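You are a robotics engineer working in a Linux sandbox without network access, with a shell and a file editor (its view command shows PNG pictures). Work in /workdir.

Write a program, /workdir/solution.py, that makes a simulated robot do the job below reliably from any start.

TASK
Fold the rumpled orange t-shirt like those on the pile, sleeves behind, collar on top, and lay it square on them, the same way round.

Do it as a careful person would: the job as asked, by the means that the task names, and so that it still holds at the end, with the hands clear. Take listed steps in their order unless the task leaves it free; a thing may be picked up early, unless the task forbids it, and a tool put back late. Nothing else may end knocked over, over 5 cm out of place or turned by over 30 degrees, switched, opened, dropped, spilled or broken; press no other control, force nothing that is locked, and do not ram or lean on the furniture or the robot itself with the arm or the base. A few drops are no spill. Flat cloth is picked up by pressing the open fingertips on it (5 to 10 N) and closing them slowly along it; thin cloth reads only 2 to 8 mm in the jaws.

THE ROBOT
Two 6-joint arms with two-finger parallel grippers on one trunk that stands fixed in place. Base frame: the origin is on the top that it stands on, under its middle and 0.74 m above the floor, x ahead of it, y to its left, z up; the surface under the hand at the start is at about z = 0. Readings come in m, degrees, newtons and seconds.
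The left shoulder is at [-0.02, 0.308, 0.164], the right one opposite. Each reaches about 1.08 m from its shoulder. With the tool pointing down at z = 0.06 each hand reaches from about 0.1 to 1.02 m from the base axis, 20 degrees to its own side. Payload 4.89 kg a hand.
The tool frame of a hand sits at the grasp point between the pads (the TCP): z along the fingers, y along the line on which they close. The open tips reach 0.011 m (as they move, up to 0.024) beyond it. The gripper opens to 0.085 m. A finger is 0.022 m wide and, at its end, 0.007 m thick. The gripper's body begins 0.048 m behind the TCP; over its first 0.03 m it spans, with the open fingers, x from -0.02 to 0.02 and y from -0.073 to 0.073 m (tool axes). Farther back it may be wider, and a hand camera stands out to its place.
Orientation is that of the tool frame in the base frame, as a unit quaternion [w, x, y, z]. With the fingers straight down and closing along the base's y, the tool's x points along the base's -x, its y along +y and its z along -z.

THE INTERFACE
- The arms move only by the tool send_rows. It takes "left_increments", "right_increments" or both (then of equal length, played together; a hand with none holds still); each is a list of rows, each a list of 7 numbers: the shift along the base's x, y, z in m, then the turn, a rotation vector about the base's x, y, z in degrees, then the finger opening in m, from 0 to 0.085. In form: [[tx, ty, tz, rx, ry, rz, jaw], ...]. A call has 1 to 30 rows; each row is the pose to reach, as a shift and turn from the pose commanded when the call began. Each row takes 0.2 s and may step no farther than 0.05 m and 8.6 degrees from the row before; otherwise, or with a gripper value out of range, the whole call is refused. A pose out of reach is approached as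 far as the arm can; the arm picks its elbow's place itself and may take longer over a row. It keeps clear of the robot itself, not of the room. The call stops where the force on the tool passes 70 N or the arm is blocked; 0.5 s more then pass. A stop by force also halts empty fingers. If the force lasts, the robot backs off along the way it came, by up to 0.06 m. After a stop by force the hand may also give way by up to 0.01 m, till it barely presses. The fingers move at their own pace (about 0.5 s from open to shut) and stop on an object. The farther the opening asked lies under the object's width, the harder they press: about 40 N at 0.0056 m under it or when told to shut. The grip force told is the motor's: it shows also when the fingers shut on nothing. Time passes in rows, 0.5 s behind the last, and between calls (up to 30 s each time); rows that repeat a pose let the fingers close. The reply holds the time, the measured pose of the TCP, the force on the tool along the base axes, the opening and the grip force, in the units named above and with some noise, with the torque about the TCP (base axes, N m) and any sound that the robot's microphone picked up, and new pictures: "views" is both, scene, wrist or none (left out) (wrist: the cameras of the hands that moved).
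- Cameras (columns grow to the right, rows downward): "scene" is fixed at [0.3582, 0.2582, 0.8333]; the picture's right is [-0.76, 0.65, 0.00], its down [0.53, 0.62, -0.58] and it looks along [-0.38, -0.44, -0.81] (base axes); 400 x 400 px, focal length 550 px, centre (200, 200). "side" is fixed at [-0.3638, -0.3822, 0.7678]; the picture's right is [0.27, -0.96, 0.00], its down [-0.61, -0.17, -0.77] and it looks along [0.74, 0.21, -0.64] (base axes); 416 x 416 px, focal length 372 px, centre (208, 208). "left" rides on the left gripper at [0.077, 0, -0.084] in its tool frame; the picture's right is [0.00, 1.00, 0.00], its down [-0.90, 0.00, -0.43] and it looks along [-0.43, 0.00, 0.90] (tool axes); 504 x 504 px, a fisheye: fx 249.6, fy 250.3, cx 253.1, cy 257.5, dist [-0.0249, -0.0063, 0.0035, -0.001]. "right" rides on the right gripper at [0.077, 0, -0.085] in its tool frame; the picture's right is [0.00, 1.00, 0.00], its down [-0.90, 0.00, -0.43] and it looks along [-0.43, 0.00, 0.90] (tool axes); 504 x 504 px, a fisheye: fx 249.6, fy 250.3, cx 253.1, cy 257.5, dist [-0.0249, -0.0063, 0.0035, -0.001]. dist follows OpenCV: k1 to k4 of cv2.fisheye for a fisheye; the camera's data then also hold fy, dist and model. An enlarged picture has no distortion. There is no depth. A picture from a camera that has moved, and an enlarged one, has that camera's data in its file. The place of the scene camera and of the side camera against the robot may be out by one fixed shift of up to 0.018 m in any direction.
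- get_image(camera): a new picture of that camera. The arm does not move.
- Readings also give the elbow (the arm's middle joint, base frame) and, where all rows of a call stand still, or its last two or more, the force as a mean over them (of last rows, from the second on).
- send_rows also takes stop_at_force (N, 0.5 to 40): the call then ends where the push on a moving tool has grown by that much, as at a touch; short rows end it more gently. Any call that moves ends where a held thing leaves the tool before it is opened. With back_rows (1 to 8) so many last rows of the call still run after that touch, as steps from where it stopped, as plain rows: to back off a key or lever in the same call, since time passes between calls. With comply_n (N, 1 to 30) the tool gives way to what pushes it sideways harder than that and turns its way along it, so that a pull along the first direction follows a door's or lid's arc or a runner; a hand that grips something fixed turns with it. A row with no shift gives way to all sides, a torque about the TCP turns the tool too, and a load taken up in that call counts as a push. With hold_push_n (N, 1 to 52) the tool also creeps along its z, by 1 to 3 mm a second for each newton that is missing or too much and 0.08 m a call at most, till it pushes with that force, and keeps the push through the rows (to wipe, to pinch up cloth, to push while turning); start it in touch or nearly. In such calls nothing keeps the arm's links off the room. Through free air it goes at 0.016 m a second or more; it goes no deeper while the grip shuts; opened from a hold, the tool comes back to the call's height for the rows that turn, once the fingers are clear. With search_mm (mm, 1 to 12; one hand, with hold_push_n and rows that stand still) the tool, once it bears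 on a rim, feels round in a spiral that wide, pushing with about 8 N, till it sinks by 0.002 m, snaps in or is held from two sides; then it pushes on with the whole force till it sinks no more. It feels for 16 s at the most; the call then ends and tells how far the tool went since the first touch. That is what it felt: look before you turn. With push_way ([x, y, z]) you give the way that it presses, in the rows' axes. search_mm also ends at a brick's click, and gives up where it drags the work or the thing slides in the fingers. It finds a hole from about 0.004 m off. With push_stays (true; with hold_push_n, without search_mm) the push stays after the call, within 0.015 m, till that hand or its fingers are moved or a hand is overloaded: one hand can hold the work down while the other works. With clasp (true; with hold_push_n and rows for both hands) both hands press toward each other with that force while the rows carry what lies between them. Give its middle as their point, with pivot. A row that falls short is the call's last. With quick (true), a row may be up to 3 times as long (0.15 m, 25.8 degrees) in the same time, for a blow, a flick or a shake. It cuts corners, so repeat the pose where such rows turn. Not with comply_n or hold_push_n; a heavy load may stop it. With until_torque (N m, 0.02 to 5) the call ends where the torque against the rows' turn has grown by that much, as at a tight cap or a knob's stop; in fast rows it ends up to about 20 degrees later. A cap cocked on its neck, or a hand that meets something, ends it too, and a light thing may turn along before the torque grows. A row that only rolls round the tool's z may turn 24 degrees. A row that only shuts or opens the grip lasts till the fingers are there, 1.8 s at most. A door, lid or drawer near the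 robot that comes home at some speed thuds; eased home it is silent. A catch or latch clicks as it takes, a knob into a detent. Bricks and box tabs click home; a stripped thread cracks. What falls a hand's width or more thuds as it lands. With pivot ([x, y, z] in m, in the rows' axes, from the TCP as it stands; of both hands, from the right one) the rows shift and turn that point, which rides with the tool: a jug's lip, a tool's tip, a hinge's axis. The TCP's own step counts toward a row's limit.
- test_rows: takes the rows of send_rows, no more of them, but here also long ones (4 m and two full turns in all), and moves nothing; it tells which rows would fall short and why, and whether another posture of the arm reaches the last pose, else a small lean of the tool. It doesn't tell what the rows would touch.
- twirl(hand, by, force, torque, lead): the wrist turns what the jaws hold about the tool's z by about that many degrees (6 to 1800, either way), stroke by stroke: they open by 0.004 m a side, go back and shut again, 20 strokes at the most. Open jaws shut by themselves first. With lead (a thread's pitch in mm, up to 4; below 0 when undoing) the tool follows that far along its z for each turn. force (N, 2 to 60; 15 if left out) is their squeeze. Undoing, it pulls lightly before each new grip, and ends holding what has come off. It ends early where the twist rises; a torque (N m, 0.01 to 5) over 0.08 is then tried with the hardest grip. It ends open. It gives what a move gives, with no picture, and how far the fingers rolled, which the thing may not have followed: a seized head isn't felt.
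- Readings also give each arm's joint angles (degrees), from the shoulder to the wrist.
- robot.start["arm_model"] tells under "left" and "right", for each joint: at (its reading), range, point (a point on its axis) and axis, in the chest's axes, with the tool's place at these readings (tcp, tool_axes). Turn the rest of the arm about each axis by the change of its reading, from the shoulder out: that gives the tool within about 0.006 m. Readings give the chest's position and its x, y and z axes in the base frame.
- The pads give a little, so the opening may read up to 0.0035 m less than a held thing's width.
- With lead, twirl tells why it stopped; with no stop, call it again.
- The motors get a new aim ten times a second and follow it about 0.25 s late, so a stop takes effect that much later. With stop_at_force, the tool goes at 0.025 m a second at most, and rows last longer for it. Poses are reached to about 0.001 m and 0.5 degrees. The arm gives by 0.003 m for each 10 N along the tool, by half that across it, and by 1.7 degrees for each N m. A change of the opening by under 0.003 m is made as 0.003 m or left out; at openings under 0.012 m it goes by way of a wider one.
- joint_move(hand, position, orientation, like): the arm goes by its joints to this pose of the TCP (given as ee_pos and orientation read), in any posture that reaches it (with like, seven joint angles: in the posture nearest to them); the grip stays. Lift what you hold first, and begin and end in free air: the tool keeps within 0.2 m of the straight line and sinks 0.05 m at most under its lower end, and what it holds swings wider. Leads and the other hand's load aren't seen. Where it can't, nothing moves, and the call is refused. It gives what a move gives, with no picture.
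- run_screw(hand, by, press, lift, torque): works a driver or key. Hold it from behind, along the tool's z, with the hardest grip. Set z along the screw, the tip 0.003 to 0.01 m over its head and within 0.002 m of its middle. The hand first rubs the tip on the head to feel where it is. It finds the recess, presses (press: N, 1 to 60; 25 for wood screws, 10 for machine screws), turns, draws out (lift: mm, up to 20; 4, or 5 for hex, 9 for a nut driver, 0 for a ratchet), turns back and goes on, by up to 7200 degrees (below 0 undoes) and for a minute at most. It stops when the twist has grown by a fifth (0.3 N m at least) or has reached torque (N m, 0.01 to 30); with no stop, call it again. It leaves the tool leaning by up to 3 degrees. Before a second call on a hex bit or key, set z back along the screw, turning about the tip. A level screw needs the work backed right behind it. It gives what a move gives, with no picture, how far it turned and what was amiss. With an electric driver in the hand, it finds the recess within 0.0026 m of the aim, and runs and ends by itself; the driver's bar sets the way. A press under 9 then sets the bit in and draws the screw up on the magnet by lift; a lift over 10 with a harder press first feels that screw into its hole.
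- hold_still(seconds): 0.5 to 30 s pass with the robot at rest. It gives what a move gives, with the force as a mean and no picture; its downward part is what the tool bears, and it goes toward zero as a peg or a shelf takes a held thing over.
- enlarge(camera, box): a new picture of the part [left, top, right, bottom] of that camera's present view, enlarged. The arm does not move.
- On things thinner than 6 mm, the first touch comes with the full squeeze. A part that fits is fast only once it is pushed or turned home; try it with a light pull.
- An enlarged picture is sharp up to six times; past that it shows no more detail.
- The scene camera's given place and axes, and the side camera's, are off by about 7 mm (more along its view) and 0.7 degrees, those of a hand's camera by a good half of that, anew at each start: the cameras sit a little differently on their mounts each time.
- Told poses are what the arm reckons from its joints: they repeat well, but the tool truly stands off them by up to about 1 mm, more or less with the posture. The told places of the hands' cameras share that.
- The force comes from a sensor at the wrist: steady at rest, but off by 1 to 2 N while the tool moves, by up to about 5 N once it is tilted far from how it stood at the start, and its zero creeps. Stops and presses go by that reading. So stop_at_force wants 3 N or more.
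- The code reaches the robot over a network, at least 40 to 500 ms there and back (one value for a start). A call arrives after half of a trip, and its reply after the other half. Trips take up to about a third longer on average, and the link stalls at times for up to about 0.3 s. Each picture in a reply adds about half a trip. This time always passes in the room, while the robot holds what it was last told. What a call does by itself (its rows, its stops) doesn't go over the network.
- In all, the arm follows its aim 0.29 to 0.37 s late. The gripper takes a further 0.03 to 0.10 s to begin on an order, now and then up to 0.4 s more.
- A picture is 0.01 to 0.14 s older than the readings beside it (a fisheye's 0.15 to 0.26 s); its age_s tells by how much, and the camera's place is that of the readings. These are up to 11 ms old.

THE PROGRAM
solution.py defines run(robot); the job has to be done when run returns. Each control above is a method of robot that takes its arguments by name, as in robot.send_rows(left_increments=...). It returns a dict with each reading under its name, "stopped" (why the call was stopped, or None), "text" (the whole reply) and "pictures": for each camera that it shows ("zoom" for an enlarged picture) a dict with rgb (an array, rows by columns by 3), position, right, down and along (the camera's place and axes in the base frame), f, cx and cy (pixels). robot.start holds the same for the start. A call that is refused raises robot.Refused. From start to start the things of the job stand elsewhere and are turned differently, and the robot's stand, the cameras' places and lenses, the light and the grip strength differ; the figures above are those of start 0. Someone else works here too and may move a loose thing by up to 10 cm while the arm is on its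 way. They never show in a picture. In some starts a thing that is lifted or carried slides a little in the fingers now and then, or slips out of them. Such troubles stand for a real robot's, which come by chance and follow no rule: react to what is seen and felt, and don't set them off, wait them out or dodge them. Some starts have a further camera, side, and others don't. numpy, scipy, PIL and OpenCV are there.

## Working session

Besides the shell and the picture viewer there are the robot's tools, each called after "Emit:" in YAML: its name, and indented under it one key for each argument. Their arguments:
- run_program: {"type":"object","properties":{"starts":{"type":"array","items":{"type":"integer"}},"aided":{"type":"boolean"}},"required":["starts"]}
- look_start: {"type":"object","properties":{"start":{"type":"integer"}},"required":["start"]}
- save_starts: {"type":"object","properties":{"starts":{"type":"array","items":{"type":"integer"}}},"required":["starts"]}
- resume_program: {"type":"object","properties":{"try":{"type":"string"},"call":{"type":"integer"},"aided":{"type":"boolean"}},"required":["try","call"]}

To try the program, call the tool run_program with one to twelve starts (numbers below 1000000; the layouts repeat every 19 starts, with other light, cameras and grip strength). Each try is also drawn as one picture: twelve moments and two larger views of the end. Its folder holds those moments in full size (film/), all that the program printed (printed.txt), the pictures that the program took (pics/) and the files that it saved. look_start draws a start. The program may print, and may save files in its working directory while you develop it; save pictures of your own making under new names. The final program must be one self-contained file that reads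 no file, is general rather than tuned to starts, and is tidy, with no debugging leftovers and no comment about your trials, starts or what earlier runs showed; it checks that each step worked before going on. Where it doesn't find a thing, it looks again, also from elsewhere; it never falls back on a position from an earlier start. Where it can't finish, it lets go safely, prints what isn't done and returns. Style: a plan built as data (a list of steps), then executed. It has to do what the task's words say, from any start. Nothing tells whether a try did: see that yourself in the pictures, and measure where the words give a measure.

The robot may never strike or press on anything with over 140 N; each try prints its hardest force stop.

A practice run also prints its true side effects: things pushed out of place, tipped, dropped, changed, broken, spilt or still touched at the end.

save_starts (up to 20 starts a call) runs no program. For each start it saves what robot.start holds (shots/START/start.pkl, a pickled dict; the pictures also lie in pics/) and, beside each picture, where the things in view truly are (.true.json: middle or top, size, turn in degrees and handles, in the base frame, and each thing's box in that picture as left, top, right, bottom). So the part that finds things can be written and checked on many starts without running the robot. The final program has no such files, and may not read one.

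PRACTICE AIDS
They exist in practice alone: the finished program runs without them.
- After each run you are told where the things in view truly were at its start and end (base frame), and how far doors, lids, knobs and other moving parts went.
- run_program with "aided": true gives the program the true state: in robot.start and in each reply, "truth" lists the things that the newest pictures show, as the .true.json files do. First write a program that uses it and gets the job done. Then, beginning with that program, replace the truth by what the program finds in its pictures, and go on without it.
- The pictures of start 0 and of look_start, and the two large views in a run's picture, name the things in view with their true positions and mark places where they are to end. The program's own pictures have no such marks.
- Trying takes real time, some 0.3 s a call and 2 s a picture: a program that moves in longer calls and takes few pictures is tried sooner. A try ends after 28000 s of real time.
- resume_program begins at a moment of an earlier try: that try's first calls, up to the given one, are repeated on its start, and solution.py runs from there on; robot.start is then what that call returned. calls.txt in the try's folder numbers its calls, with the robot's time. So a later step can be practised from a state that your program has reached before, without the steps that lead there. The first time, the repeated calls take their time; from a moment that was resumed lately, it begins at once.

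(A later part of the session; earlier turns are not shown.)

```bash
cd /workdir; cp /tmp/final_a.py solution.py; cat src/a_head.py src/b_arm.py src/c_move.py
```

```text
"""Fold the rumpled orange t-shirt like those on the pile and lay it square on top of them.

The shirt is shaken out, spread face down, folded at both sides and across, and laid over the pile collar up.
The left hand cannot reach the pile where it stands, so the pile is slid out for that and then slid back.
Lengths are in metres and angles in degrees, in the robot's base frame.
"""
from contextlib import suppress
from dataclasses import dataclass, field, replace
from itertools import combinations, permutations, product

import cv2
import numpy as np
from scipy import ndimage
from scipy.optimize import least_squares
from scipy.spatial.transform import Rotation

HANDS = ("left", "right")


class Setback(Exception):
    """A step did not turn out as it should."""


def unit(v):
    return np.asarray(v, float) / np.linalg.norm(v)


def heading(v):
    return float(np.degrees(np.arctan2(v[1], v[0])))


def toward(angle):
    return np.array([np.cos(np.radians(angle)), np.sin(np.radians(angle))])


def nearest_turn(angle, reference, period=360):
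    return (angle - reference + period / 2) % period - period / 2 + reference


def at(xy, z):
    return np.array([xy[0], xy[1], z], float)


# ---------------------------------------------------------------- the arms' shape

SHOULDER = np.array([0.06, -0.42, 0.164])    # of the right arm; the left one is its mirror image
UPPER_ARM, FOREARM = 0.425, 0.392
TIP = 0.0225                                 # from the TCP to the fingertips
UP = np.array([0.0, 0.0, 1.0])
LINKS = ("base", "shoulder", "upper", "elbow", "fore", "wrist1", "wrist2",
         "hand", "knuckles", "camera", "box", "fingers")
RADII = np.array([0.072, 0.062, 0.055, 0.062, 0.048, 0.052, 0.048, 0.042, 0.022, 0.03, 0.025, 0.012])
GUARD_RADII = np.array([0.076, 0.07, 0.081, 0.094, 0.052, 0.057, 0.047, 0.046, 0.025, 0.025, 0.026, 0.033])
OWN_GAPS = np.array([[0.145, 0.145, 0.14, 0.14, 0.106, 0.105, 0.125, 0.128],      # from the base, shoulder and upper arm
                     [0.14, 0.14, 0.13, 0.129, 0.088, 0.101, 0.1, 0.108],         # to the forearm and all after it
                     [0.0, 0.142, 0.121, 0.132, 0.111, 0.102, 0.111, 0.118]])
MAST = np.array([[[0, 0, 0], [0, 0, 0.07]], [[-0.08, 0, 0.1], [0.045, 0, 0.1]], [[0, 0, 0.1], [-0.12, 0, 0.9]]])
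MAST_RADII = np.array([0.045, 0.032, 0.025])


def base_of(hand):
    return SHOULDER[:2] * [1, -1 if hand == "left" else 1]


def attitude(yaw, lean):
    """Tool orientations: fingers down, turned by yaw, then leant toward the level vector lean (its length the angle)."""
    yaw, lean = np.atleast_1d(yaw), np.atleast_2d(lean)
    tilt = Rotation.from_rotvec(np.c_[lean[:, 1], -lean[:, 0], np.zeros(len(lean))], degrees=True)
    return tilt * Rotation.from_rotvec(np.outer(yaw, UP), degrees=True) * Rotation.from_quat([0, 1, 0, 0])


def arm_shape(hand, tips, yaws, leans):
    """The links' centre lines (poses, links, 2, 3), the room left to the joints' limits and the arm's heading."""
    mirror = np.array([1, -1 if hand == "left" else 1, 1])
    axes = attitude(yaws, leans).as_matrix()
    x, y, z = (axes[:, :, k] * mirror for k in range(3))
    tcp = tips * mirror - TIP * z
    wrist = tcp - 0.242 * z
    radius = np.linalg.norm((wrist - SHOULDER)[:, :2], axis=1)
    swing = np.arctan2(*(wrist - SHOULDER)[:, 1::-1].T) - np.arcsin(np.minimum(0.134 / radius, 1))
    ahead = np.c_[np.cos(swing), np.sin(swing), 0 * swing]
    aside = np.cross(UP, ahead)
    bend = np.cross(z, aside)
    bend /= np.linalg.norm(bend, axis=1, keepdims=True)
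    fifth = wrist - 0.1 * bend
    fourth = fifth - 0.127 * aside
    out, rise = ((fourth - SHOULDER) * ahead).sum(1), fourth[:, 2] - SHOULDER[2]
    reach = np.hypot(out, rise)
    knee = np.arccos(np.clip((reach ** 2 - UPPER_ARM ** 2 - FOREARM ** 2) / (2 * UPPER_ARM * FOREARM), -1, 1))
    lift = np.arctan2(out, rise) - np.arctan2(FOREARM * np.sin(knee), UPPER_ARM + FOREARM * np.cos(knee))
    root = SHOULDER + 0 * ahead
    elbow = root + UPPER_ARM * (np.sin(lift)[:, None] * ahead + np.cos(lift)[:, None] * UP)
    box = tcp - 0.1 * z - 0.045 * x
    lines = np.array([(root * [1, 1, 0], root), (root, root + 0.16 * aside),
                      (root + 0.138 * aside, elbow + 0.138 * aside), (elbow + 0.16 * aside, elbow - 0.01 * aside),
                      (elbow + 0.007 * aside, fourth), (fourth - 0.02 * aside, fifth), (fifth - 0.02 * bend, wrist),
                      (wrist - 0.02 * z, tcp - 0.075 * z), (tcp - 0.06 * z + 0.05 * y, tcp - 0.06 * z - 0.05 * y),
                      (tcp - 0.11 * z + 0.03 * x, tcp - 0.09 * z + 0.085 * x), (box, box),
                      (tcp - 0.075 * z, tcp + 0.012 * z)]).transpose(2, 0, 1, 3)
    swing = np.degrees(swing) * mirror[1]
    roll = np.degrees(np.arctan2(-(x * np.cross(z, bend)).sum(1), -(x * bend).sum(1))) * mirror[1]
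    roll = np.abs(nearest_turn(roll, swing - yaws))
    room = np.min([radius - 0.15, UPPER_ARM + FOREARM - 0.004 - reach, reach - 0.12, (172 - roll) / 400], axis=0)
    return lines * mirror, room, swing


def gap(one, other):
    """The distance between line segments (..., 2, 3)."""
    u, v = one[..., 1, :] - one[..., 0, :], other[..., 1, :] - other[..., 0, :]
    w = one[..., 0, :] - other[..., 0, :]
    uu, uv, vv, uw, vw = (np.einsum("...k,...k", a, b) for a, b in ((u, u), (u, v), (v, v), (u, w), (v, w)))
    s = np.clip((uv * vw - vv * uw) / (uu * vv - uv * uv + 1e-12), 0, 1)
    t = np.clip((uv * s + vw) / (vv + 1e-12), 0, 1)
    s = np.clip((uv * t - uw) / (uu + 1e-12), 0, 1)
    apart = w + s[..., None] * u - t[..., None] * v
    return np.sqrt(np.einsum("...k,...k", apart, apart))


@dataclass
class Room:
    """What the arms must keep off: the wall ahead, and boxes (middle, heading, half sizes) on the table."""
    wall: float = np.inf
    boxes: dict = field(default_factory=dict)
    caution: float = 0.0

    def height_at(self, spot):
        return max([0.0] + [half[2] for middle, turn, half in self.boxes.values()
                            if (np.abs(np.array([toward(turn), toward(turn + 90)]) @ (spot - middle)) < half[:2] + 0.04).all()])

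    def clearance(self, hand, tips, yaws, leans, other):
        """How much room each pose leaves; other holds the other arm's lines at each pose."""
        lines, room, _ = arm_shape(hand, tips, yaws, leans)
        outer = LINKS.index("fore")
        margins = [room, (gap(lines[:, :3, None], lines[:, None, outer:]) - OWN_GAPS).min((1, 2)) - self.caution]
        to_mast = gap(lines[:, outer:, None], MAST) - RADII[outer:, None] - MAST_RADII
        margins.append(to_mast.min((1, 2)) - 0.015 - self.caution)
        few = slice(None, None, 1 + len(lines) // 120)
        spare = gap(lines[few, :, None], other[few, None]).min(0) - GUARD_RADII[:, None] - GUARD_RADII
        mine, theirs = np.nonzero(spare < max(0.2, spare.min() + 0.01))
        margins.append((gap(lines[:, mine], other[:, theirs]) - GUARD_RADII[mine] - GUARD_RADII[theirs]).min(1) - self.caution)
        margins.append((self.wall - lines[..., 0].max(2) - RADII).min(1) - 0.012)
        margins.append((lines[:, outer:-1, :, 2].min(2) - RADII[outer:-1]).min(1) - 0.005)
        ends = np.concatenate([lines[:, outer:-1], lines[:, outer:-1].mean(2, keepdims=True)], 2)
        for middle, turn, half in self.boxes.values():
            shift = ends[..., :2] - middle
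            beyond = np.stack([np.abs(shift @ toward(turn)), np.abs(shift @ toward(turn + 90)), ends[..., 2]], -1) - half
            distance = np.linalg.norm(np.maximum(beyond, 0), axis=-1) + np.minimum(beyond.max(-1), 0)
            margins.append((distance.min(2) - RADII[outer:-1]).min(1) - 0.005 - self.caution)
        self.margins = margins  # DEV
        return np.min(margins, axis=0)


# ---------------------------------------------------------------- moving

ROW_TIME, ROW_TURN, ROWS_A_CALL = 0.2, 8.0, 30
SPEED = 0.22
NODE_SPACING = 0.08
LEANS = np.array([(a, b) for a in range(-48, 49, 8) for b in range(-48, 49, 8) if np.hypot(a, b) <= 51], float)
PINCH_OPENING, PINCH_FORCE, HOVER = 0.04, 6.0, 0.07
PUSH_OPENING, PUSH_LEVEL = 0.068, -0.0045      # jaws this wide are shorter: the level puts their tips just over the table
FINGER_HALF, RUN_UP, OVER_PILE = 0.011, 0.025, 0.11
WIDE_OPEN, THINNEST_CLOTH = 0.085, 0.001


@dataclass
class Way:
    """A pose on a hand's way.

    Where yaw or jaw is None it stays as it is; where lean is None it is planned, as near the liked one as room allows.
    Cloth that bends round the fingertips takes up length as they lean: wrap is the radius to allow for that.
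    """
    tip: np.ndarray
    yaw: float = None
    lean: np.ndarray = None
    jaw: float = None
    liked: tuple = (0.0, 0.0)
    speed: float = SPEED
    wrap: float = 0.0


@dataclass
class Pinch:
    """Where to take the cloth: the jaws close along the heading across, give or take slack.

    later holds the ways that the hand will go with the cloth, their yaw counted from that of the pinch.
    With pin, a level direction, the finger on that side stays where it presses and the other one comes all the way.
    """
    spot: np.ndarray
    across: float
    slack: float = 20
    height: float = 0.004
    later: list = ()
    opening: float = PINCH_OPENING
    force: float = PINCH_FORCE
    thinnest: float = 0.0015
    pin: np.ndarray = None


class Arms:
    """Moves both arms, leaning the tools so that the links keep clear of each other and of the room."""

    def __init__(self, robot):
        self.robot = robot
        self.reading = robot.start
        self.room = Room()
        self.jaw = {hand: min(WIDE_OPEN, robot.start[hand + "_width"]) for hand in HANDS}
        self.holding = {}

    def rotation(self, hand):
        w, x, y, z = self.reading[hand + "_orientation"]
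        return Rotation.from_quat([x, y, z, w])

    def pose(self, hand):
        rotation = self.rotation(hand)
        fingers = rotation.apply(UP)
        lean = fingers[:2] / max(np.hypot(*fingers[:2]), 1e-9) * np.degrees(np.arccos(min(1.0, -fingers[2])))
        yaw = heading((attitude(0, lean)[0] * attitude(0, [0, 0])[0].inv()).inv().apply(rotation.apply([-1, 0, 0])))
        tip = np.array(self.reading[hand + "_ee_pos"]) + TIP * fingers
        swing = arm_shape(hand, tip[None], [yaw], [lean])[2][0]
        return Way(tip, nearest_turn(yaw, swing), lean, self.jaw[hand])

    def tip(self, hand):
        return self.pose(hand).tip

    def nodes(self, ways, starts):
        """Cuts the hands' ways into equally many short legs."""
        nodes = {hand: [starts[hand]] for hand in HANDS}
        for k in range(max(len(way) for way in ways.values())):
            goals = {}
            for hand in HANDS:
                last = nodes[hand][-1]
                goal = ways[hand][k] if k < len(ways.get(hand, ())) else last
                goals[hand] = replace(goal, yaw=last.yaw if goal.yaw is None else goal.yaw,
                                      jaw=last.jaw if goal.jaw is None else goal.jaw)
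            lasts = {hand: nodes[hand][-1] for hand in HANDS}
            legs = max(1, *(int(np.ceil(max(np.linalg.norm(goals[h].tip - lasts[h].tip) / NODE_SPACING,
                                            abs(goals[h].yaw - lasts[h].yaw) / 35))) for h in HANDS))
            for hand in HANDS:
                last, goal = lasts[hand], goals[hand]
                for share in np.arange(1, legs + 1) / legs:
                    nodes[hand].append(replace(goal, tip=last.tip + share * (goal.tip - last.tip),
                                               yaw=last.yaw + share * (goal.yaw - last.yaw),
                                               jaw=last.jaw + share * (goal.jaw - last.jaw),
                                               lean=goal.lean if share == 1 or goal.lean is last.lean else None))
        return nodes

    def best_leans(self, hand, nodes, others):
        """The smoothest leans that keep the hand's nodes clear, with their cost and their clearances."""
        choices = [LEANS if node.lean is None else np.atleast_2d(node.lean) for node in nodes]
        which = np.repeat(np.arange(len(nodes)), [len(choice) for choice in choices])
        leans = np.vstack(choices)
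        other = arm_shape(HANDS[hand == "left"], np.array([n.tip for n in others]), np.array([n.yaw for n in others]),
                          np.array([n.liked if n.lean is None else np.atleast_2d(n.lean)[0] for n in others]))[0]
        margin = self.room.clearance(hand, np.array([n.tip for n in nodes])[which],
                                     np.array([n.yaw for n in nodes])[which], leans, other[which])
        cost = (((leans - np.array([n.liked for n in nodes])[which]) / 20) ** 2).sum(1) \
            + (np.maximum(0.02 - margin, 0) / 0.008) ** 2 + (np.maximum(-margin, 0) / 0.002) ** 2
        total, back = cost[which == 0], []
        for k in range(1, len(nodes)):
            step = total[:, None] + (((choices[k - 1][:, None] - choices[k]) / 12) ** 2).sum(2)
            back.append(step.argmin(0))
            total = step.min(0) + cost[which == k]
        picks = [total.argmin()]
        for pointers in reversed(back):
            picks.insert(0, pointers[picks[0]])
        planned = [replace(node, lean=choice[pick]) for node, choice, pick in zip(nodes, choices, picks)]
        return planned, total.min(), np.array([margin[which == k][pick] for k, pick in enumerate(picks)])

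    def plan(self, ways, starts=None):
        """The hands' ways as nodes with leans, and the least clearance, not counting what is lacking at the start."""
        nodes = self.nodes(ways, starts or {hand: self.pose(hand) for hand in HANDS})
        planned, least = dict(nodes), {}
        for hand in list(ways) * len(ways):
            if least.get(hand, -1) < 0.005:
                planned[hand], _, margins = self.best_leans(hand, nodes[hand], planned[HANDS[hand == "left"]])
                least[hand] = margins[1:].min() - min(0, margins[0])
        return {hand: planned[hand] for hand in ways}, min(least.values())

    def move(self, ways, **options):
        """Takes the hands along their ways together."""
        planned, least = self.plan(ways)
        if least < -0.02 - self.room.caution:
            raise Setback("there is no clear way for the arms")
        times = [0.0]
        for k in range(1, len(next(iter(planned.values())))):
            legs = [(nodes[k - 1], nodes[k]) for nodes in planned.values()]
            turns = [np.hypot(b.yaw - a.yaw, np.linalg.norm(b.lean - a.lean)) * 1.05 for a, b in legs]
            lengths = [(np.linalg.norm(b.tip - a.tip) + TIP * np.radians(np.linalg.norm(b.lean - a.lean))) / b.speed
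                       for a, b in legs]
            times.append(times[-1] + max(0.1, *lengths, max(turns) / ROW_TURN * ROW_TIME))
        moments = np.linspace(0, times[-1], int(np.ceil(times[-1] / ROW_TIME - 1e-6)) + 1)[1:]
        rows = {}
        for hand, nodes in planned.items():
            table = np.array([[*n.tip - at(n.wrap * np.radians(n.lean), 0), n.yaw, *n.lean, n.jaw] for n in nodes])
            rows[hand] = np.stack([np.interp(moments, times, column) for column in table.T], 1)
        return self.play(rows, **options)

    def play(self, rows, **options):
        """Sends rows of tip, yaw, lean and jaw, and checks that the hands got there and still hold their cloth."""
        origin = {hand: (np.array(self.reading[hand + "_ee_pos"]), self.rotation(hand)) for hand in rows}
        for first in range(0, len(next(iter(rows.values()))), ROWS_A_CALL):
            increments = {}
            for hand, table in rows.items():
                part = table[first:first + ROWS_A_CALL]
                turns = attitude(part[:, 3], part[:, 4:6])
                places = part[:, :3] - TIP * turns.apply(UP)
                increments[hand + "_increments"] = np.c_[places - origin[hand][0],
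                                                         (turns * origin[hand][1].inv()).as_rotvec(degrees=True),
                                                         np.clip(part[:, 6], 0, WIDE_OPEN)].tolist()
                origin[hand], self.jaw[hand] = (places[-1], turns[-1]), part[-1, 6]
            self.reading = self.robot.send_rows(views="none", **increments, **options)
            short = max(np.linalg.norm(origin[hand][0] - self.reading[hand + "_ee_pos"]) for hand in rows)
            if "leant on" in self.reading["text"] or short > 0.012 and not options:
                self.check_grips()
                self.room.caution += 0.008
                raise Setback("an arm did not get through: " + str(self.reading["stopped"] or "too little room"))
        return self.reading

    def on_the_spot(self, hands, lifts, jaw=None):
        """Rows that only lift the hands from where they are."""
        poses = {hand: self.pose(hand) for hand in hands}
        return {hand: np.array([[*pose.tip + lift * UP, pose.yaw, *pose.lean, pose.jaw if jaw is None else jaw]
                                for lift in lifts]) for hand, pose in poses.items()}

    def free_way(self, hand, goal):
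        """A way through the air to the goal: up, round the arm's own base, and down."""
        start = self.pose(hand)
        base = base_of(hand)
        a, b = start.tip[:2] - base, goal.tip[:2] - base
        if np.linalg.norm(a - b) < 0.02:
            return [goal]
        floor = 0.14 if np.linalg.norm(a - b) > 0.1 else min(start.tip[2], goal.tip[2]) + 0.04
        ways = []
        for share in (0.1, 0.5, 0.9):
            spot = a + share * (b - a)
            if share == 0.5:
                spot *= max(1, min(0.27, max(np.linalg.norm(a), np.linalg.norm(b)) + 0.05) / np.linalg.norm(spot))
            ways.append(Way(at(base + spot, max(floor, start.tip[2] + share * (goal.tip[2] - start.tip[2]))),
                            start.yaw + share * (goal.yaw - start.yaw), jaw=goal.jaw, liked=goal.liked, speed=0.24))
        return ways + [goal]

    def move_in_turn(self, ways):
        """Moves the hands together where that is safe, else one after the other."""
        if len(ways) == 1 or self.plan(ways)[1] > -0.003:
            self.move(ways)
        else:
            for hand in sorted(ways, key=lambda h: -self.plan({h: ways[h]})[1]):
                self.move({hand: ways[hand]})

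    def travel(self, goals):
        """Brings empty hands to their goals."""
        self.move_in_turn({hand: self.free_way(hand, goal) for hand, goal in goals.items()})

    def choose_pinches(self, pinches):
        """For each pinch the pose that suits it and the ways after it best."""
        starts = {hand: self.pose(hand) for hand in HANDS}
        for hand, pinch in pinches.items():
            starts[hand] = Way(at(pinch.spot, pinch.height), pinch.across - 90, np.zeros(2), 0.0)
        chosen = {}
        for hand, pinch in pinches.items():
            swing = arm_shape(hand, starts[hand].tip[None], [0.0], [[0, 0]])[2][0]
            options = []
            for off in np.linspace(-pinch.slack, pinch.slack, 2 * int(pinch.slack // 25) + 3):
                for flip in (-90, 90):
                    yaw = nearest_turn(pinch.across + flip + off, swing)
                    first = replace(starts[hand], yaw=yaw, lean=np.outer(np.arange(-32, 33, 8), toward(yaw)))
                    ways = {h: [replace(way, yaw=(yaw if h == hand else starts[h].yaw) + (way.yaw or 0))
                                for way in p.later] or [first if h == hand else starts[h]] for h, p in pinches.items()}
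                    nodes = self.nodes(ways, {**starts, hand: first})
                    keep = np.unique(np.linspace(0, len(nodes[hand]) - 1, 6).round().astype(int))
                    planned, cost, _ = self.best_leans(hand, *([nodes[h][k] for k in keep]
                                                               for h in (hand, HANDS[hand == "left"])))
                    effort = abs(yaw - self.pose(hand).yaw) / 120 + 2 * (off / max(pinch.slack, 1)) ** 2
                    options.append((cost + effort, planned[0]))
            starts[hand] = chosen[hand] = min(options, key=lambda option: option[0])[1]
        return chosen

    def can_pinch(self, hand, pinch):
        pose = self.choose_pinches({hand: pinch})[hand]
        return self.best_leans(hand, [pose], [self.pose(HANDS[hand == "left"])])[2][0] > 0

    def press(self, hands, force):
        """Lets the fingertips sink until they bear on the cloth."""
        for _ in range(3):
            self.play(self.on_the_spot(hands, [0] * 4), hold_push_n=force, push_way=[0, 0, -1])
            hands = [hand for hand in hands if self.reading[hand + "_ft_force"][2] < 0.4 * force]
            if not hands:
                break

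    def gather(self, pins):
        """Nearly shuts the jaws while the hands follow, a row ahead, so that their pinning fingers stay put."""
        rows = self.on_the_spot(pins, [0.0005] * 6)
        for hand, pin in pins.items():
            jaws = np.linspace(self.jaw[hand], 0.008, 7)
            rows[hand][:, 6] = jaws[:-1]
            rows[hand][:, :2] += np.outer(jaws[0] - jaws[1:], pin) / 2
        self.play(rows)

    def pinch(self, pinches, inward):
        """Presses the open fingertips on the cloth and closes them; a hand that gets too little tries farther inward."""
        poses = self.choose_pinches(pinches)
        ways = {}
        for hand, pose in poses.items():
            low = replace(pose, tip=pose.tip + 0.004 * UP, jaw=pinches[hand].opening, speed=0.15)
            hover = replace(low, tip=pose.tip + HOVER * UP, lean=None, liked=tuple(pose.lean), speed=SPEED)
            ways[hand] = self.free_way(hand, hover) + [low]
        self.move_in_turn(ways)
        self.holding.update({hand: pose.yaw for hand, pose in poses.items()})
        hands = list(pinches)
        for attempt in range(1, 4):
            self.press(hands, max(pinches[hand].force for hand in hands) + 2 * (attempt > 1))
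            if pins := {hand: pinches[hand].pin for hand in hands if pinches[hand].pin is not None}:
                self.gather(pins)
            self.play(self.on_the_spot(hands, [0.0005], jaw=0.0))
            hands = [hand for hand in hands if self.reading[hand + "_width"] < pinches[hand].thinnest]
            if not hands or attempt == 3:
                break
            for hand in hands:
                low = ways[hand][-1]
                self.play(self.on_the_spot([hand], [0.002], jaw=low.jaw))
                tip = low.tip + at(0.006 * attempt * unit(inward - low.tip[:2]), 0)
                self.move({hand: [replace(low, tip=place) for place in (self.tip(hand) + 0.02 * UP, tip + 0.015 * UP, tip)]})
        self.check_grips()

    def check_grips(self):
        for hand in self.holding:
            if self.reading[hand + "_width"] < THINNEST_CLOTH:
                raise Setback(f"the {hand} hand holds no cloth")

    def carry(self, ways):
        """Moves hands that hold cloth; the ways' yaws count from those of the pinches."""
        self.move({hand: [replace(w, yaw=None if w.yaw is None else self.holding[hand] + w.yaw) for w in way]
                   for hand, way in ways.items()})
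        self.check_grips()

    def let_go(self, opening=PINCH_OPENING, sweep=(0.0, 0.0), hands=None):
        """Opens the jaws and draws them off the cloth, first along the level sweep and then up."""
        hands = hands or list(self.holding)
        for hand in hands:
            del self.holding[hand]
        self.play(self.on_the_spot(hands, [0.0005], jaw=opening))
        poses = {hand: self.pose(hand) for hand in hands}
        self.move({hand: [Way(pose.tip + at(0.7 * np.array(sweep), 0.012), liked=tuple(pose.lean), speed=0.12),
                          Way(pose.tip + at(sweep, 0.07), liked=tuple(pose.lean / 2))] for hand, pose in poses.items()})

    def tip_over(self, sweep):
        """Lets go of an upright edge: the jaws open along the level sweep, and the trailing finger lays the edge flat.

        In a leaning hand that finger dips as the jaws open, so the hand rises by as much.
        """
        poses = {hand: self.pose(hand) for hand in self.holding}
        self.holding = {}
        stages = ((0.13, 0.001, 0.016, 0.015), (0.33, 0.003, 0.028, 0.02), (1, 0.006, 0.028, 0.04), (1, 0.076, 0.028, 0.15))
        dips = {hand: np.sin(np.radians(max(0, pose.lean @ unit(sweep)))) / 2 for hand, pose in poses.items()}
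        self.move({hand: [Way(pose.tip + at(share * sweep, rise + dips[hand] * jaw), jaw=jaw, liked=tuple(pose.lean),
                              speed=speed) for share, rise, jaw, speed in stages] for hand, pose in poses.items()})

    def margins(self, hand, tips, yaws, leans):
        """How much room poses of one hand leave while the other stands still."""
        other = self.pose(HANDS[hand == "left"])
        lines = arm_shape(HANDS[hand == "left"], other.tip[None], [other.yaw], [other.lean])[0]
        return self.room.clearance(hand, tips, yaws, leans, np.repeat(lines, len(tips), 0))

    def ease(self, hand):
        """Where an arm has too little room, lifts its hand a little, unturned, toward where it has most."""
        pose = self.pose(hand)
        tips = pose.tip + 0.04 * np.array([(0, 0, 0), *product((0, -1, 1), (0, -1, 1), (0.7,))])
        margins = self.margins(hand, tips, np.full(len(tips), pose.yaw), np.tile(pose.lean, (len(tips), 1)))
        if margins[0] < 0.005 and margins.argmax():
            self.move({hand: [replace(pose, tip=tips[margins.argmax()], speed=0.1)]})

    def break_off(self):
        """Lowers what is held to where it cannot fall, lets it go, and takes the hands out of tight spots and up."""
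        tips = {hand: self.tip(hand) for hand in self.holding}
        if tips:
            with suppress(Setback):
                self.move({hand: [Way(at(tip, min(tip[2], 0.03 + self.room.height_at(tip[:2]))))]
                           for hand, tip in tips.items()})
            with suppress(Setback):
                self.let_go()
        for hand in HANDS:
            with suppress(Setback):
                self.ease(hand)
        for hand in HANDS:
            tip = self.tip(hand)
            if tip[2] < OVER_PILE - 0.02:
                self.move({hand: [Way(at(tip, OVER_PILE), liked=tuple(self.pose(hand).lean), speed=0.1)]})

    def pushing_pose(self, hand, touch, facing, shift):
        """The best pose for both open fingertips to push low on a side, leaning so that they go first, and its cost.

        Close to its own base the arm gains room by touching off the middle and by leaning a little sideways.
        """
        ahead, left = toward(facing), toward(facing + 90)
        outward = left * np.sign(left @ (touch - base_of(hand)))
        swing = arm_shape(hand, at(touch + shift / 2, 0)[None], [0.0], [[0, 0]])[2][0]
        flip, forward, aside, off = np.array(list(product((0, 180), (8, 11, 14, 18), (0, 3), (0, 0.012, 0.022, 0.03)))).T
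        yaws, leans = nearest_turn(facing + flip, swing), np.outer(forward, ahead) - np.outer(aside, outward)
        rise = np.radians(FINGER_HALF * forward + (PUSH_OPENING / 2 + 0.007) * aside)
        tips = np.c_[touch - FINGER_HALF * ahead + np.outer(off, outward), rise + PUSH_LEVEL]
        track = np.linspace(at(-RUN_UP * ahead, 0), at(shift, 0), 10)
        track = np.vstack([track, track[[0, -1]] + OVER_PILE * UP])
        margins = self.margins(hand, (tips[:, None] + track).reshape(-1, 3), np.repeat(yaws, len(track)),
                               np.repeat(leans, len(track), 0)).reshape(len(tips), -1).min(1)
        costs = (np.maximum(0.006 - margins, 0) / 0.003) ** 2 + (np.maximum(2 * rise - 0.006, 0) / 0.001) ** 2 \
            + (off / 0.015) ** 2 + ((forward - 20) / 8) ** 2 + np.abs(yaws - self.pose(hand).yaw) / 360
        best = costs.argmin()
        self.push_note = (forward[best], aside[best], off[best], flip[best], margins[best].round(3))  # DEV
        return Way(tips[best], yaws[best], leans[best], PUSH_OPENING), costs[best]

    def slide(self, hand, touch, facing, shift):
        """Pushes a thing by the shift, touching its side at touch."""
        pose, _ = self.pushing_pose(hand, touch, facing, shift)
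        print("   push", round(facing), "off", round(nearest_turn(heading(shift) - facing, 0)), np.linalg.norm(shift).round(3), *self.push_note)  # DEV
        back, forth = at(-RUN_UP * toward(facing), 0), at(shift, 0)
        ways = [replace(pose, tip=pose.tip + offset, speed=speed) for offset, speed in (
            (back + OVER_PILE * UP, SPEED), (back + 0.02 * UP, 0.18), (back, 0.08), (0, 0.06), (forth, 0.1),
            (forth + back + 0.005 * UP, 0.06), (forth + back + OVER_PILE * UP, SPEED))]
        self.move({hand: self.free_way(hand, ways[0]) + ways[1:]})
```

```bash
cd /workdir; cat src/d_see.py src/f_plan.py
```

```text
# ---------------------------------------------------------------- seeing

CELL = 0.002
GRID = np.stack(np.meshgrid(np.arange(-0.14, 0.8, CELL), np.arange(-1.05, 0.3, CELL), indexing="ij"), -1)
CLOTH_HEIGHT, PILE_HEIGHT = 0.005, 0.062
HALF_BODY, SHIRT_LENGTH = 0.161, 0.42
NECKLINE = np.array([(0.0, -0.016), (0.025, -0.013), (0.043, -0.006), (0.054, -0.001), (0.064, -0.011), (0.085, -0.022)])


def pixels(picture, points):
    """Where points of the room lie in a picture."""
    x, y, z = ((points - np.asarray(picture["position"])) @ np.asarray(picture[axis]) for axis in ("right", "down", "along"))
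    angle = np.arctan2(np.hypot(x, y), z)
    if picture.get("model") == "fisheye":
        radius = angle * np.polyval([*picture["dist"][::-1], 1], angle ** 2)
    else:
        radius = np.tan(np.minimum(angle, 1.2))
    scale = np.where(angle < 1.2, radius, 100) / np.maximum(np.hypot(x, y), 1e-9)
    fx, fy = picture["f"], picture.get("fy", picture["f"])
    return np.stack([picture["cx"] + fx * scale * x, picture["cy"] + fy * scale * y], -1)


def disc(radius):
    cells = int(round(radius / CELL))
    return cv2.getStructuringElement(cv2.MORPH_ELLIPSE, (2 * cells + 1, 2 * cells + 1))


def grown(mask, radius):
    """The mask widened by the radius, or narrowed where that is negative."""
    return (cv2.dilate if radius > 0 else cv2.erode)(mask.astype(np.uint8), disc(abs(radius))) > 0


def sample(image, points):
    cells = (np.asarray(points) - GRID[0, 0]) / CELL
    return ndimage.map_coordinates(image, np.moveaxis(np.atleast_2d(cells), -1, 0), order=1, mode="nearest")


@dataclass
class Frame:
    """A place and a direction on the table: v runs along the direction, u to its right."""
    origin: np.ndarray
    turn: float

    @property
    def axes(self):
        return np.array([toward(self.turn - 90), toward(self.turn)])

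    def world(self, uv):
        return self.origin + np.asarray(uv, float) @ self.axes

    def local(self, xy):
        return (np.asarray(xy) - self.origin) @ self.axes.T


@dataclass
class Slab(Frame):
    """A rectangle about its middle, with its width and length."""
    size: np.ndarray = None


class TopView:
    """A picture laid flat on a level at the given height."""

    def __init__(self, picture, height):
        self.camera, self.height = np.asarray(picture["position"]), height
        places = pixels(picture, np.dstack([GRID, np.full(GRID.shape[:2], height)])).astype(np.float32)
        flat = cv2.remap(picture["rgb"].astype(np.float32), places, None, cv2.INTER_LINEAR)
        smooth = cv2.GaussianBlur(flat, (0, 0), 0.7)
        self.light = smooth.sum(2) + 1
        red, green, blue = np.moveaxis(smooth, 2, 0) / self.light
        self.redness = red - green
        self.purple = (blue - green > 0.04) & (self.redness > 0.04) & (self.light > 90)
        hue = np.degrees(np.arctan2(np.sqrt(3) * (green - blue), 2 * red - green - blue))
        vivid = (red - blue > 0.27) & (hue > 10) & (hue < 45) & (self.light > 70)
        self.orange = np.zeros_like(vivid)
        if vivid.any():
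            core = grown(grown(vivid & (hue < np.median(hue[vivid]) + 7), -0.004), 0.01)
            self.orange = core & (self.redness > 0.42 * np.median(self.redness[vivid])) & (self.light > 30)

    def shade(self, slab, top):
        """The cells that a block on the table hides from the camera."""
        corners = slab.world(np.array([(-1, -1), (-1, 1), (1, 1), (1, -1)]) * (slab.size / 2 + 0.02))
        cast = [self.camera[:2] + (corners - self.camera[:2]) * (self.camera[2] - self.height) / (self.camera[2] - z)
                for z in (0, top)]
        hull = cv2.convexHull(((np.vstack(cast) - GRID[0, 0]) / CELL)[:, ::-1].round().astype(np.int32))
        return cv2.fillConvexPoly(np.zeros(GRID.shape[:2], np.uint8), hull, 1) > 0

    def patches(self, pile=None):
        """The orange things in view, the largest first, leaving out the pile."""
        mask = self.orange if pile is None else self.orange & ~self.shade(pile, PILE_HEIGHT)
        labels = ndimage.label(ndimage.binary_fill_holes(mask | self.purple & grown(mask, 0.008)))[0]
        areas = np.bincount(labels.ravel())[1:] * CELL ** 2
        return [Patch(self, labels == k + 1) for k in np.argsort(-areas) if areas[k] > 0.008]

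    def wall(self):
        """How far ahead the table ends at the wall, or None."""
        rows = GRID[:, 0, 0] > 0.4
        lit = np.where(self.light > 90, self.redness, np.nan)[rows][:, (GRID[0, :, 1] > -0.85) & (GRID[0, :, 1] < -0.1)]
        profile = np.ma.median(np.ma.masked_invalid(lit), axis=1).filled(0)
        rise = ndimage.gaussian_filter1d(profile, 1.5, order=1) / CELL
        return GRID[rows, 0, 0][rise.argmax()] if rise.max() > 1 else None

    def clear_until(self, near, far):
        """How far to the left the table is bare, or bears only the shirt, in a band of distances ahead."""
        band = (GRID[..., 0] > near) & (GRID[..., 0] < far)
        table = band & (np.abs(GRID[..., 1] + 0.15) < 0.15) & ~self.orange
        light, greyish = self.light / np.median(self.light[table]), self.redness > np.median(self.redness[table]) + 0.02
        thing = ((light < 0.53) | greyish & (light > 0.75)) & ~grown(ndimage.binary_fill_holes(self.orange), 0.025)
        taken = grown(band & thing & (GRID[..., 1] > -0.15), -0.006)
        return GRID[taken, 1].min() - 0.006 if taken.any() else GRID[0, -1, 1]


class Patch:
    """One orange thing in a top view."""

    def __init__(self, view, mask):
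        self.mask, self.points = mask, GRID[mask]
        self.area, self.middle = len(self.points) * CELL ** 2, self.points.mean(0)
        inside, outside = ndimage.distance_transform_edt(mask), ndimage.distance_transform_edt(~mask)
        self.depth = ndimage.gaussian_filter((inside - outside + 0.5 - mask) * CELL, 0.8)
        contour = max(cv2.findContours(mask.astype(np.uint8), cv2.RETR_EXTERNAL, cv2.CHAIN_APPROX_NONE)[0], key=len)
        self.outline = GRID[contour[:, 0, 1], contour[:, 0, 0]]
        self.whole = (sample(ndimage.minimum_filter(view.light, 7), self.outline) < 20).mean() < 0.03
        self.printed = GRID[view.purple & mask]
        self.face_up = len(self.printed) * CELL ** 2 > 5e-5

    def corners(self, reach=0.04):
        """The outline's corners as (place, angle, outward heading), the sharpest first."""
        kernel = disc(reach) / disc(reach).sum()
        angles = 360 * sample(cv2.filter2D(self.mask.astype(np.float32), -1, kernel), self.outline)
        found = []
        for k in np.argsort(angles):
            place = self.outline[k]
            if angles[k] < 150 and all(np.linalg.norm(place - other[0]) > reach for other in found):
                near = self.points[np.linalg.norm(self.points - place, axis=1) < reach]
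                found.append((place, angles[k], heading(place - near.mean(0))))
        return found

    def slab(self, turn=None):
        """The rectangle that the patch fills, turned its long way or about as given, and how well it fills it."""
        def bounds(angle):
            return np.percentile(Frame(self.middle, angle).local(self.points[::3]), [0.7, 99.3], axis=0)
        angles = np.arange(0, 90.0) if turn is None else turn + np.arange(-25, 25, 0.5)
        areas = ndimage.gaussian_filter1d([np.ptp(bounds(angle), axis=0).prod() for angle in angles], 2, mode="nearest")
        best = angles[areas.argmin()]
        if turn is None and np.diff(np.ptp(bounds(best), axis=0))[0] < 0:
            best += 90
        frame, ends = Frame(self.middle, best), bounds(best)
        size = np.ptp(ends, axis=0) + 0.005
        return Slab(frame.world(ends.mean(0)), best, size), self.area / size.prod()

    def folded(self):
        """As a folded shirt, turned toward its collar: the print lies nearer the fold. None if it is no such thing."""
        slab, fill = self.slab()
        if fill < 0.87 or not self.face_up or not 1.1 < slab.size[1] / slab.size[0] < 1.45:
            return None
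        return replace(slab, turn=nearest_turn(slab.turn + 180 * (slab.local(self.printed.mean(0))[1] > 0), 0))

    def outermost(self, frame, side, low, high):
        """The outermost point on one side of the frame's axis between two lengths along it."""
        uv = frame.local(self.outline)
        uv = uv[(uv[:, 1] >= low) & (uv[:, 1] <= high)]
        if not len(uv):
            raise Setback("the shirt is not where it should be")
        return uv[side * uv[:, 0] > (side * uv[:, 0]).max() - 0.004].mean(0) + [side * 0.002, 0]

    def hem(self, guess=None):
        """Two neighbouring corners with a straight edge of a hem's length between them, as a Slab pointing up the shirt."""
        options = []
        for (a, angle_a, _), (b, angle_b, _) in combinations(self.corners(0.03), 2):
            width = np.linalg.norm(a - b)
            frame = Slab((a + b) / 2, heading(b - a) + 90, np.array([width, 0]))
            if frame.local(self.middle)[1] < 0:
                frame.turn += 180
            crooked = np.abs(sample(self.depth, np.linspace(a, b, 20))).mean()
            body = sample(self.depth, frame.world([(u * width, v) for u in (-0.4, 0, 0.4) for v in (0.03, 0.07)])).min()
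            if 0.24 < width < 0.35 and crooked < 0.012 and body > 0:
                doubt = crooked / 0.004 + abs(width - 0.31) / 0.03 + (abs(angle_a - 95) + abs(angle_b - 95)) / 30
                options.append((doubt + (0 if guess is None else abs(nearest_turn(frame.turn, guess) - guess) / 20), frame))
        return min(options, key=lambda option: option[0])[1] if options else None

    def neck(self, guess):
        """Fits the neckline to the outline near the guess: the place between its two points, and the misfit."""
        us = np.linspace(-0.075, 0.075, 51)
        line = np.c_[us, np.interp(np.abs(us), *NECKLINE.T)]
        top = guess.local(self.outline)[:, 1].max()

        def misses(x):
            return np.r_[sample(self.depth, Frame(x[:2], x[2]).world(line)), (x[2] - guess.turn) / 4000]

        fits = [least_squares(misses, [*guess.world([shift, top]), guess.turn], x_scale=[1, 1, 500],
                              loss="soft_l1", f_scale=0.002) for shift in np.arange(-0.04, 0.05, 0.02)]
        best = min(fits, key=lambda fit: fit.cost)
        return best.x[:2], np.abs(best.fun).mean()

    def reach(self, frame, axis, sign, low, high):
        """How far the outline lies along one of the frame's axes, in the mean over a band of the other."""
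        uv = frame.local(self.outline)
        band = uv[(uv[:, 1 - axis] >= low) & (uv[:, 1 - axis] <= high), axis]
        if not len(band):
            raise Setback("the shirt is not where it should be")
        return np.median(band[sign * band > sign * (band.max() + band.min()) / 2 - 1e-6]) + sign * CELL / 2


# ---------------------------------------------------------------- the plan

@dataclass
class Step:
    """Something to do, the test of its result, and the test of whether it can be tried again after a setback."""
    name: str
    act: callable
    done: callable = lambda job: True
    repeatable: callable = None


PLAN = [
    Step("survey the table and the pile", Job.survey),
    Step("make room on the table", Job.make_room),
    Step("shake the shirt out", Job.shake_out, Job.hem_shows),
    Step("spread it face down", Job.spread, Job.lies_flat, lambda job: job.hem_shows() and not job.cloth.face_up),
    Step("fold the far side in", lambda job: job.fold_side(1), lambda job: job.sides_folded(1), Job.lies_long),
    Step("fold the near side in", lambda job: job.fold_side(-1), lambda job: job.sides_folded(-1, 1),
         lambda job: job.sides_folded(1)),
    Step("fold the hem up", Job.fold_up, Job.is_packet, lambda job: job.sides_folded(-1, 1)),
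    Step("slide the pile out to both hands", Job.fetch_pile, Job.pile_at_hand, Job.is_packet),
    Step("lay the shirt on the pile", Job.stack, Job.lies_square, Job.pile_at_hand),
    Step("slide the pile back", Job.return_pile, Job.pile_is_home),
    Step("take the hands clear", Job.withdraw),
]
GIVING_UP = [Job.put_back, Job.withdraw]
AFRESH = 1                    # the step to go back to where one cannot be tried again
TRIES_A_STEP, SETBACKS = 3, 12


def attempt(job, action, *tests):
    """Runs an action and its tests, and tells whether all went well."""
    try:
        action(job)
        return all(test(job) for test in tests)
    except (Setback, ValueError, job.robot.Refused) as trouble:
        print("Setback:", trouble)
        return False


def execute(job):
    """Goes through the plan; a step that fails is tried again, or the shirt is begun afresh."""
    index = tries = setbacks = 0
    while index < len(PLAN) and setbacks < SETBACKS:
        step = PLAN[index]
        if attempt(job, step.act, step.done):
            print("STEP", step.name, True)  # DEV
            job.robot.mark(job, index)  # DEV
            index, tries, job.arms.room.caution = index + 1, 0, 0.0
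            continue
        print("STEP", step.name, False)  # DEV
        print("Did not work out:", step.name)
        tries, setbacks = tries + 1, setbacks + 1
        attempt(job, Job.recover)
        if step.repeatable and (tries == TRIES_A_STEP or not attempt(job, Job.look, step.repeatable)):
            index, tries = AFRESH, 0
    if index < len(PLAN):
        for action in GIVING_UP:
            attempt(job, action)
        print("Not done:", "; ".join(step.name for step in PLAN[index:]))


def run(robot):
    execute(Job(robot))
```

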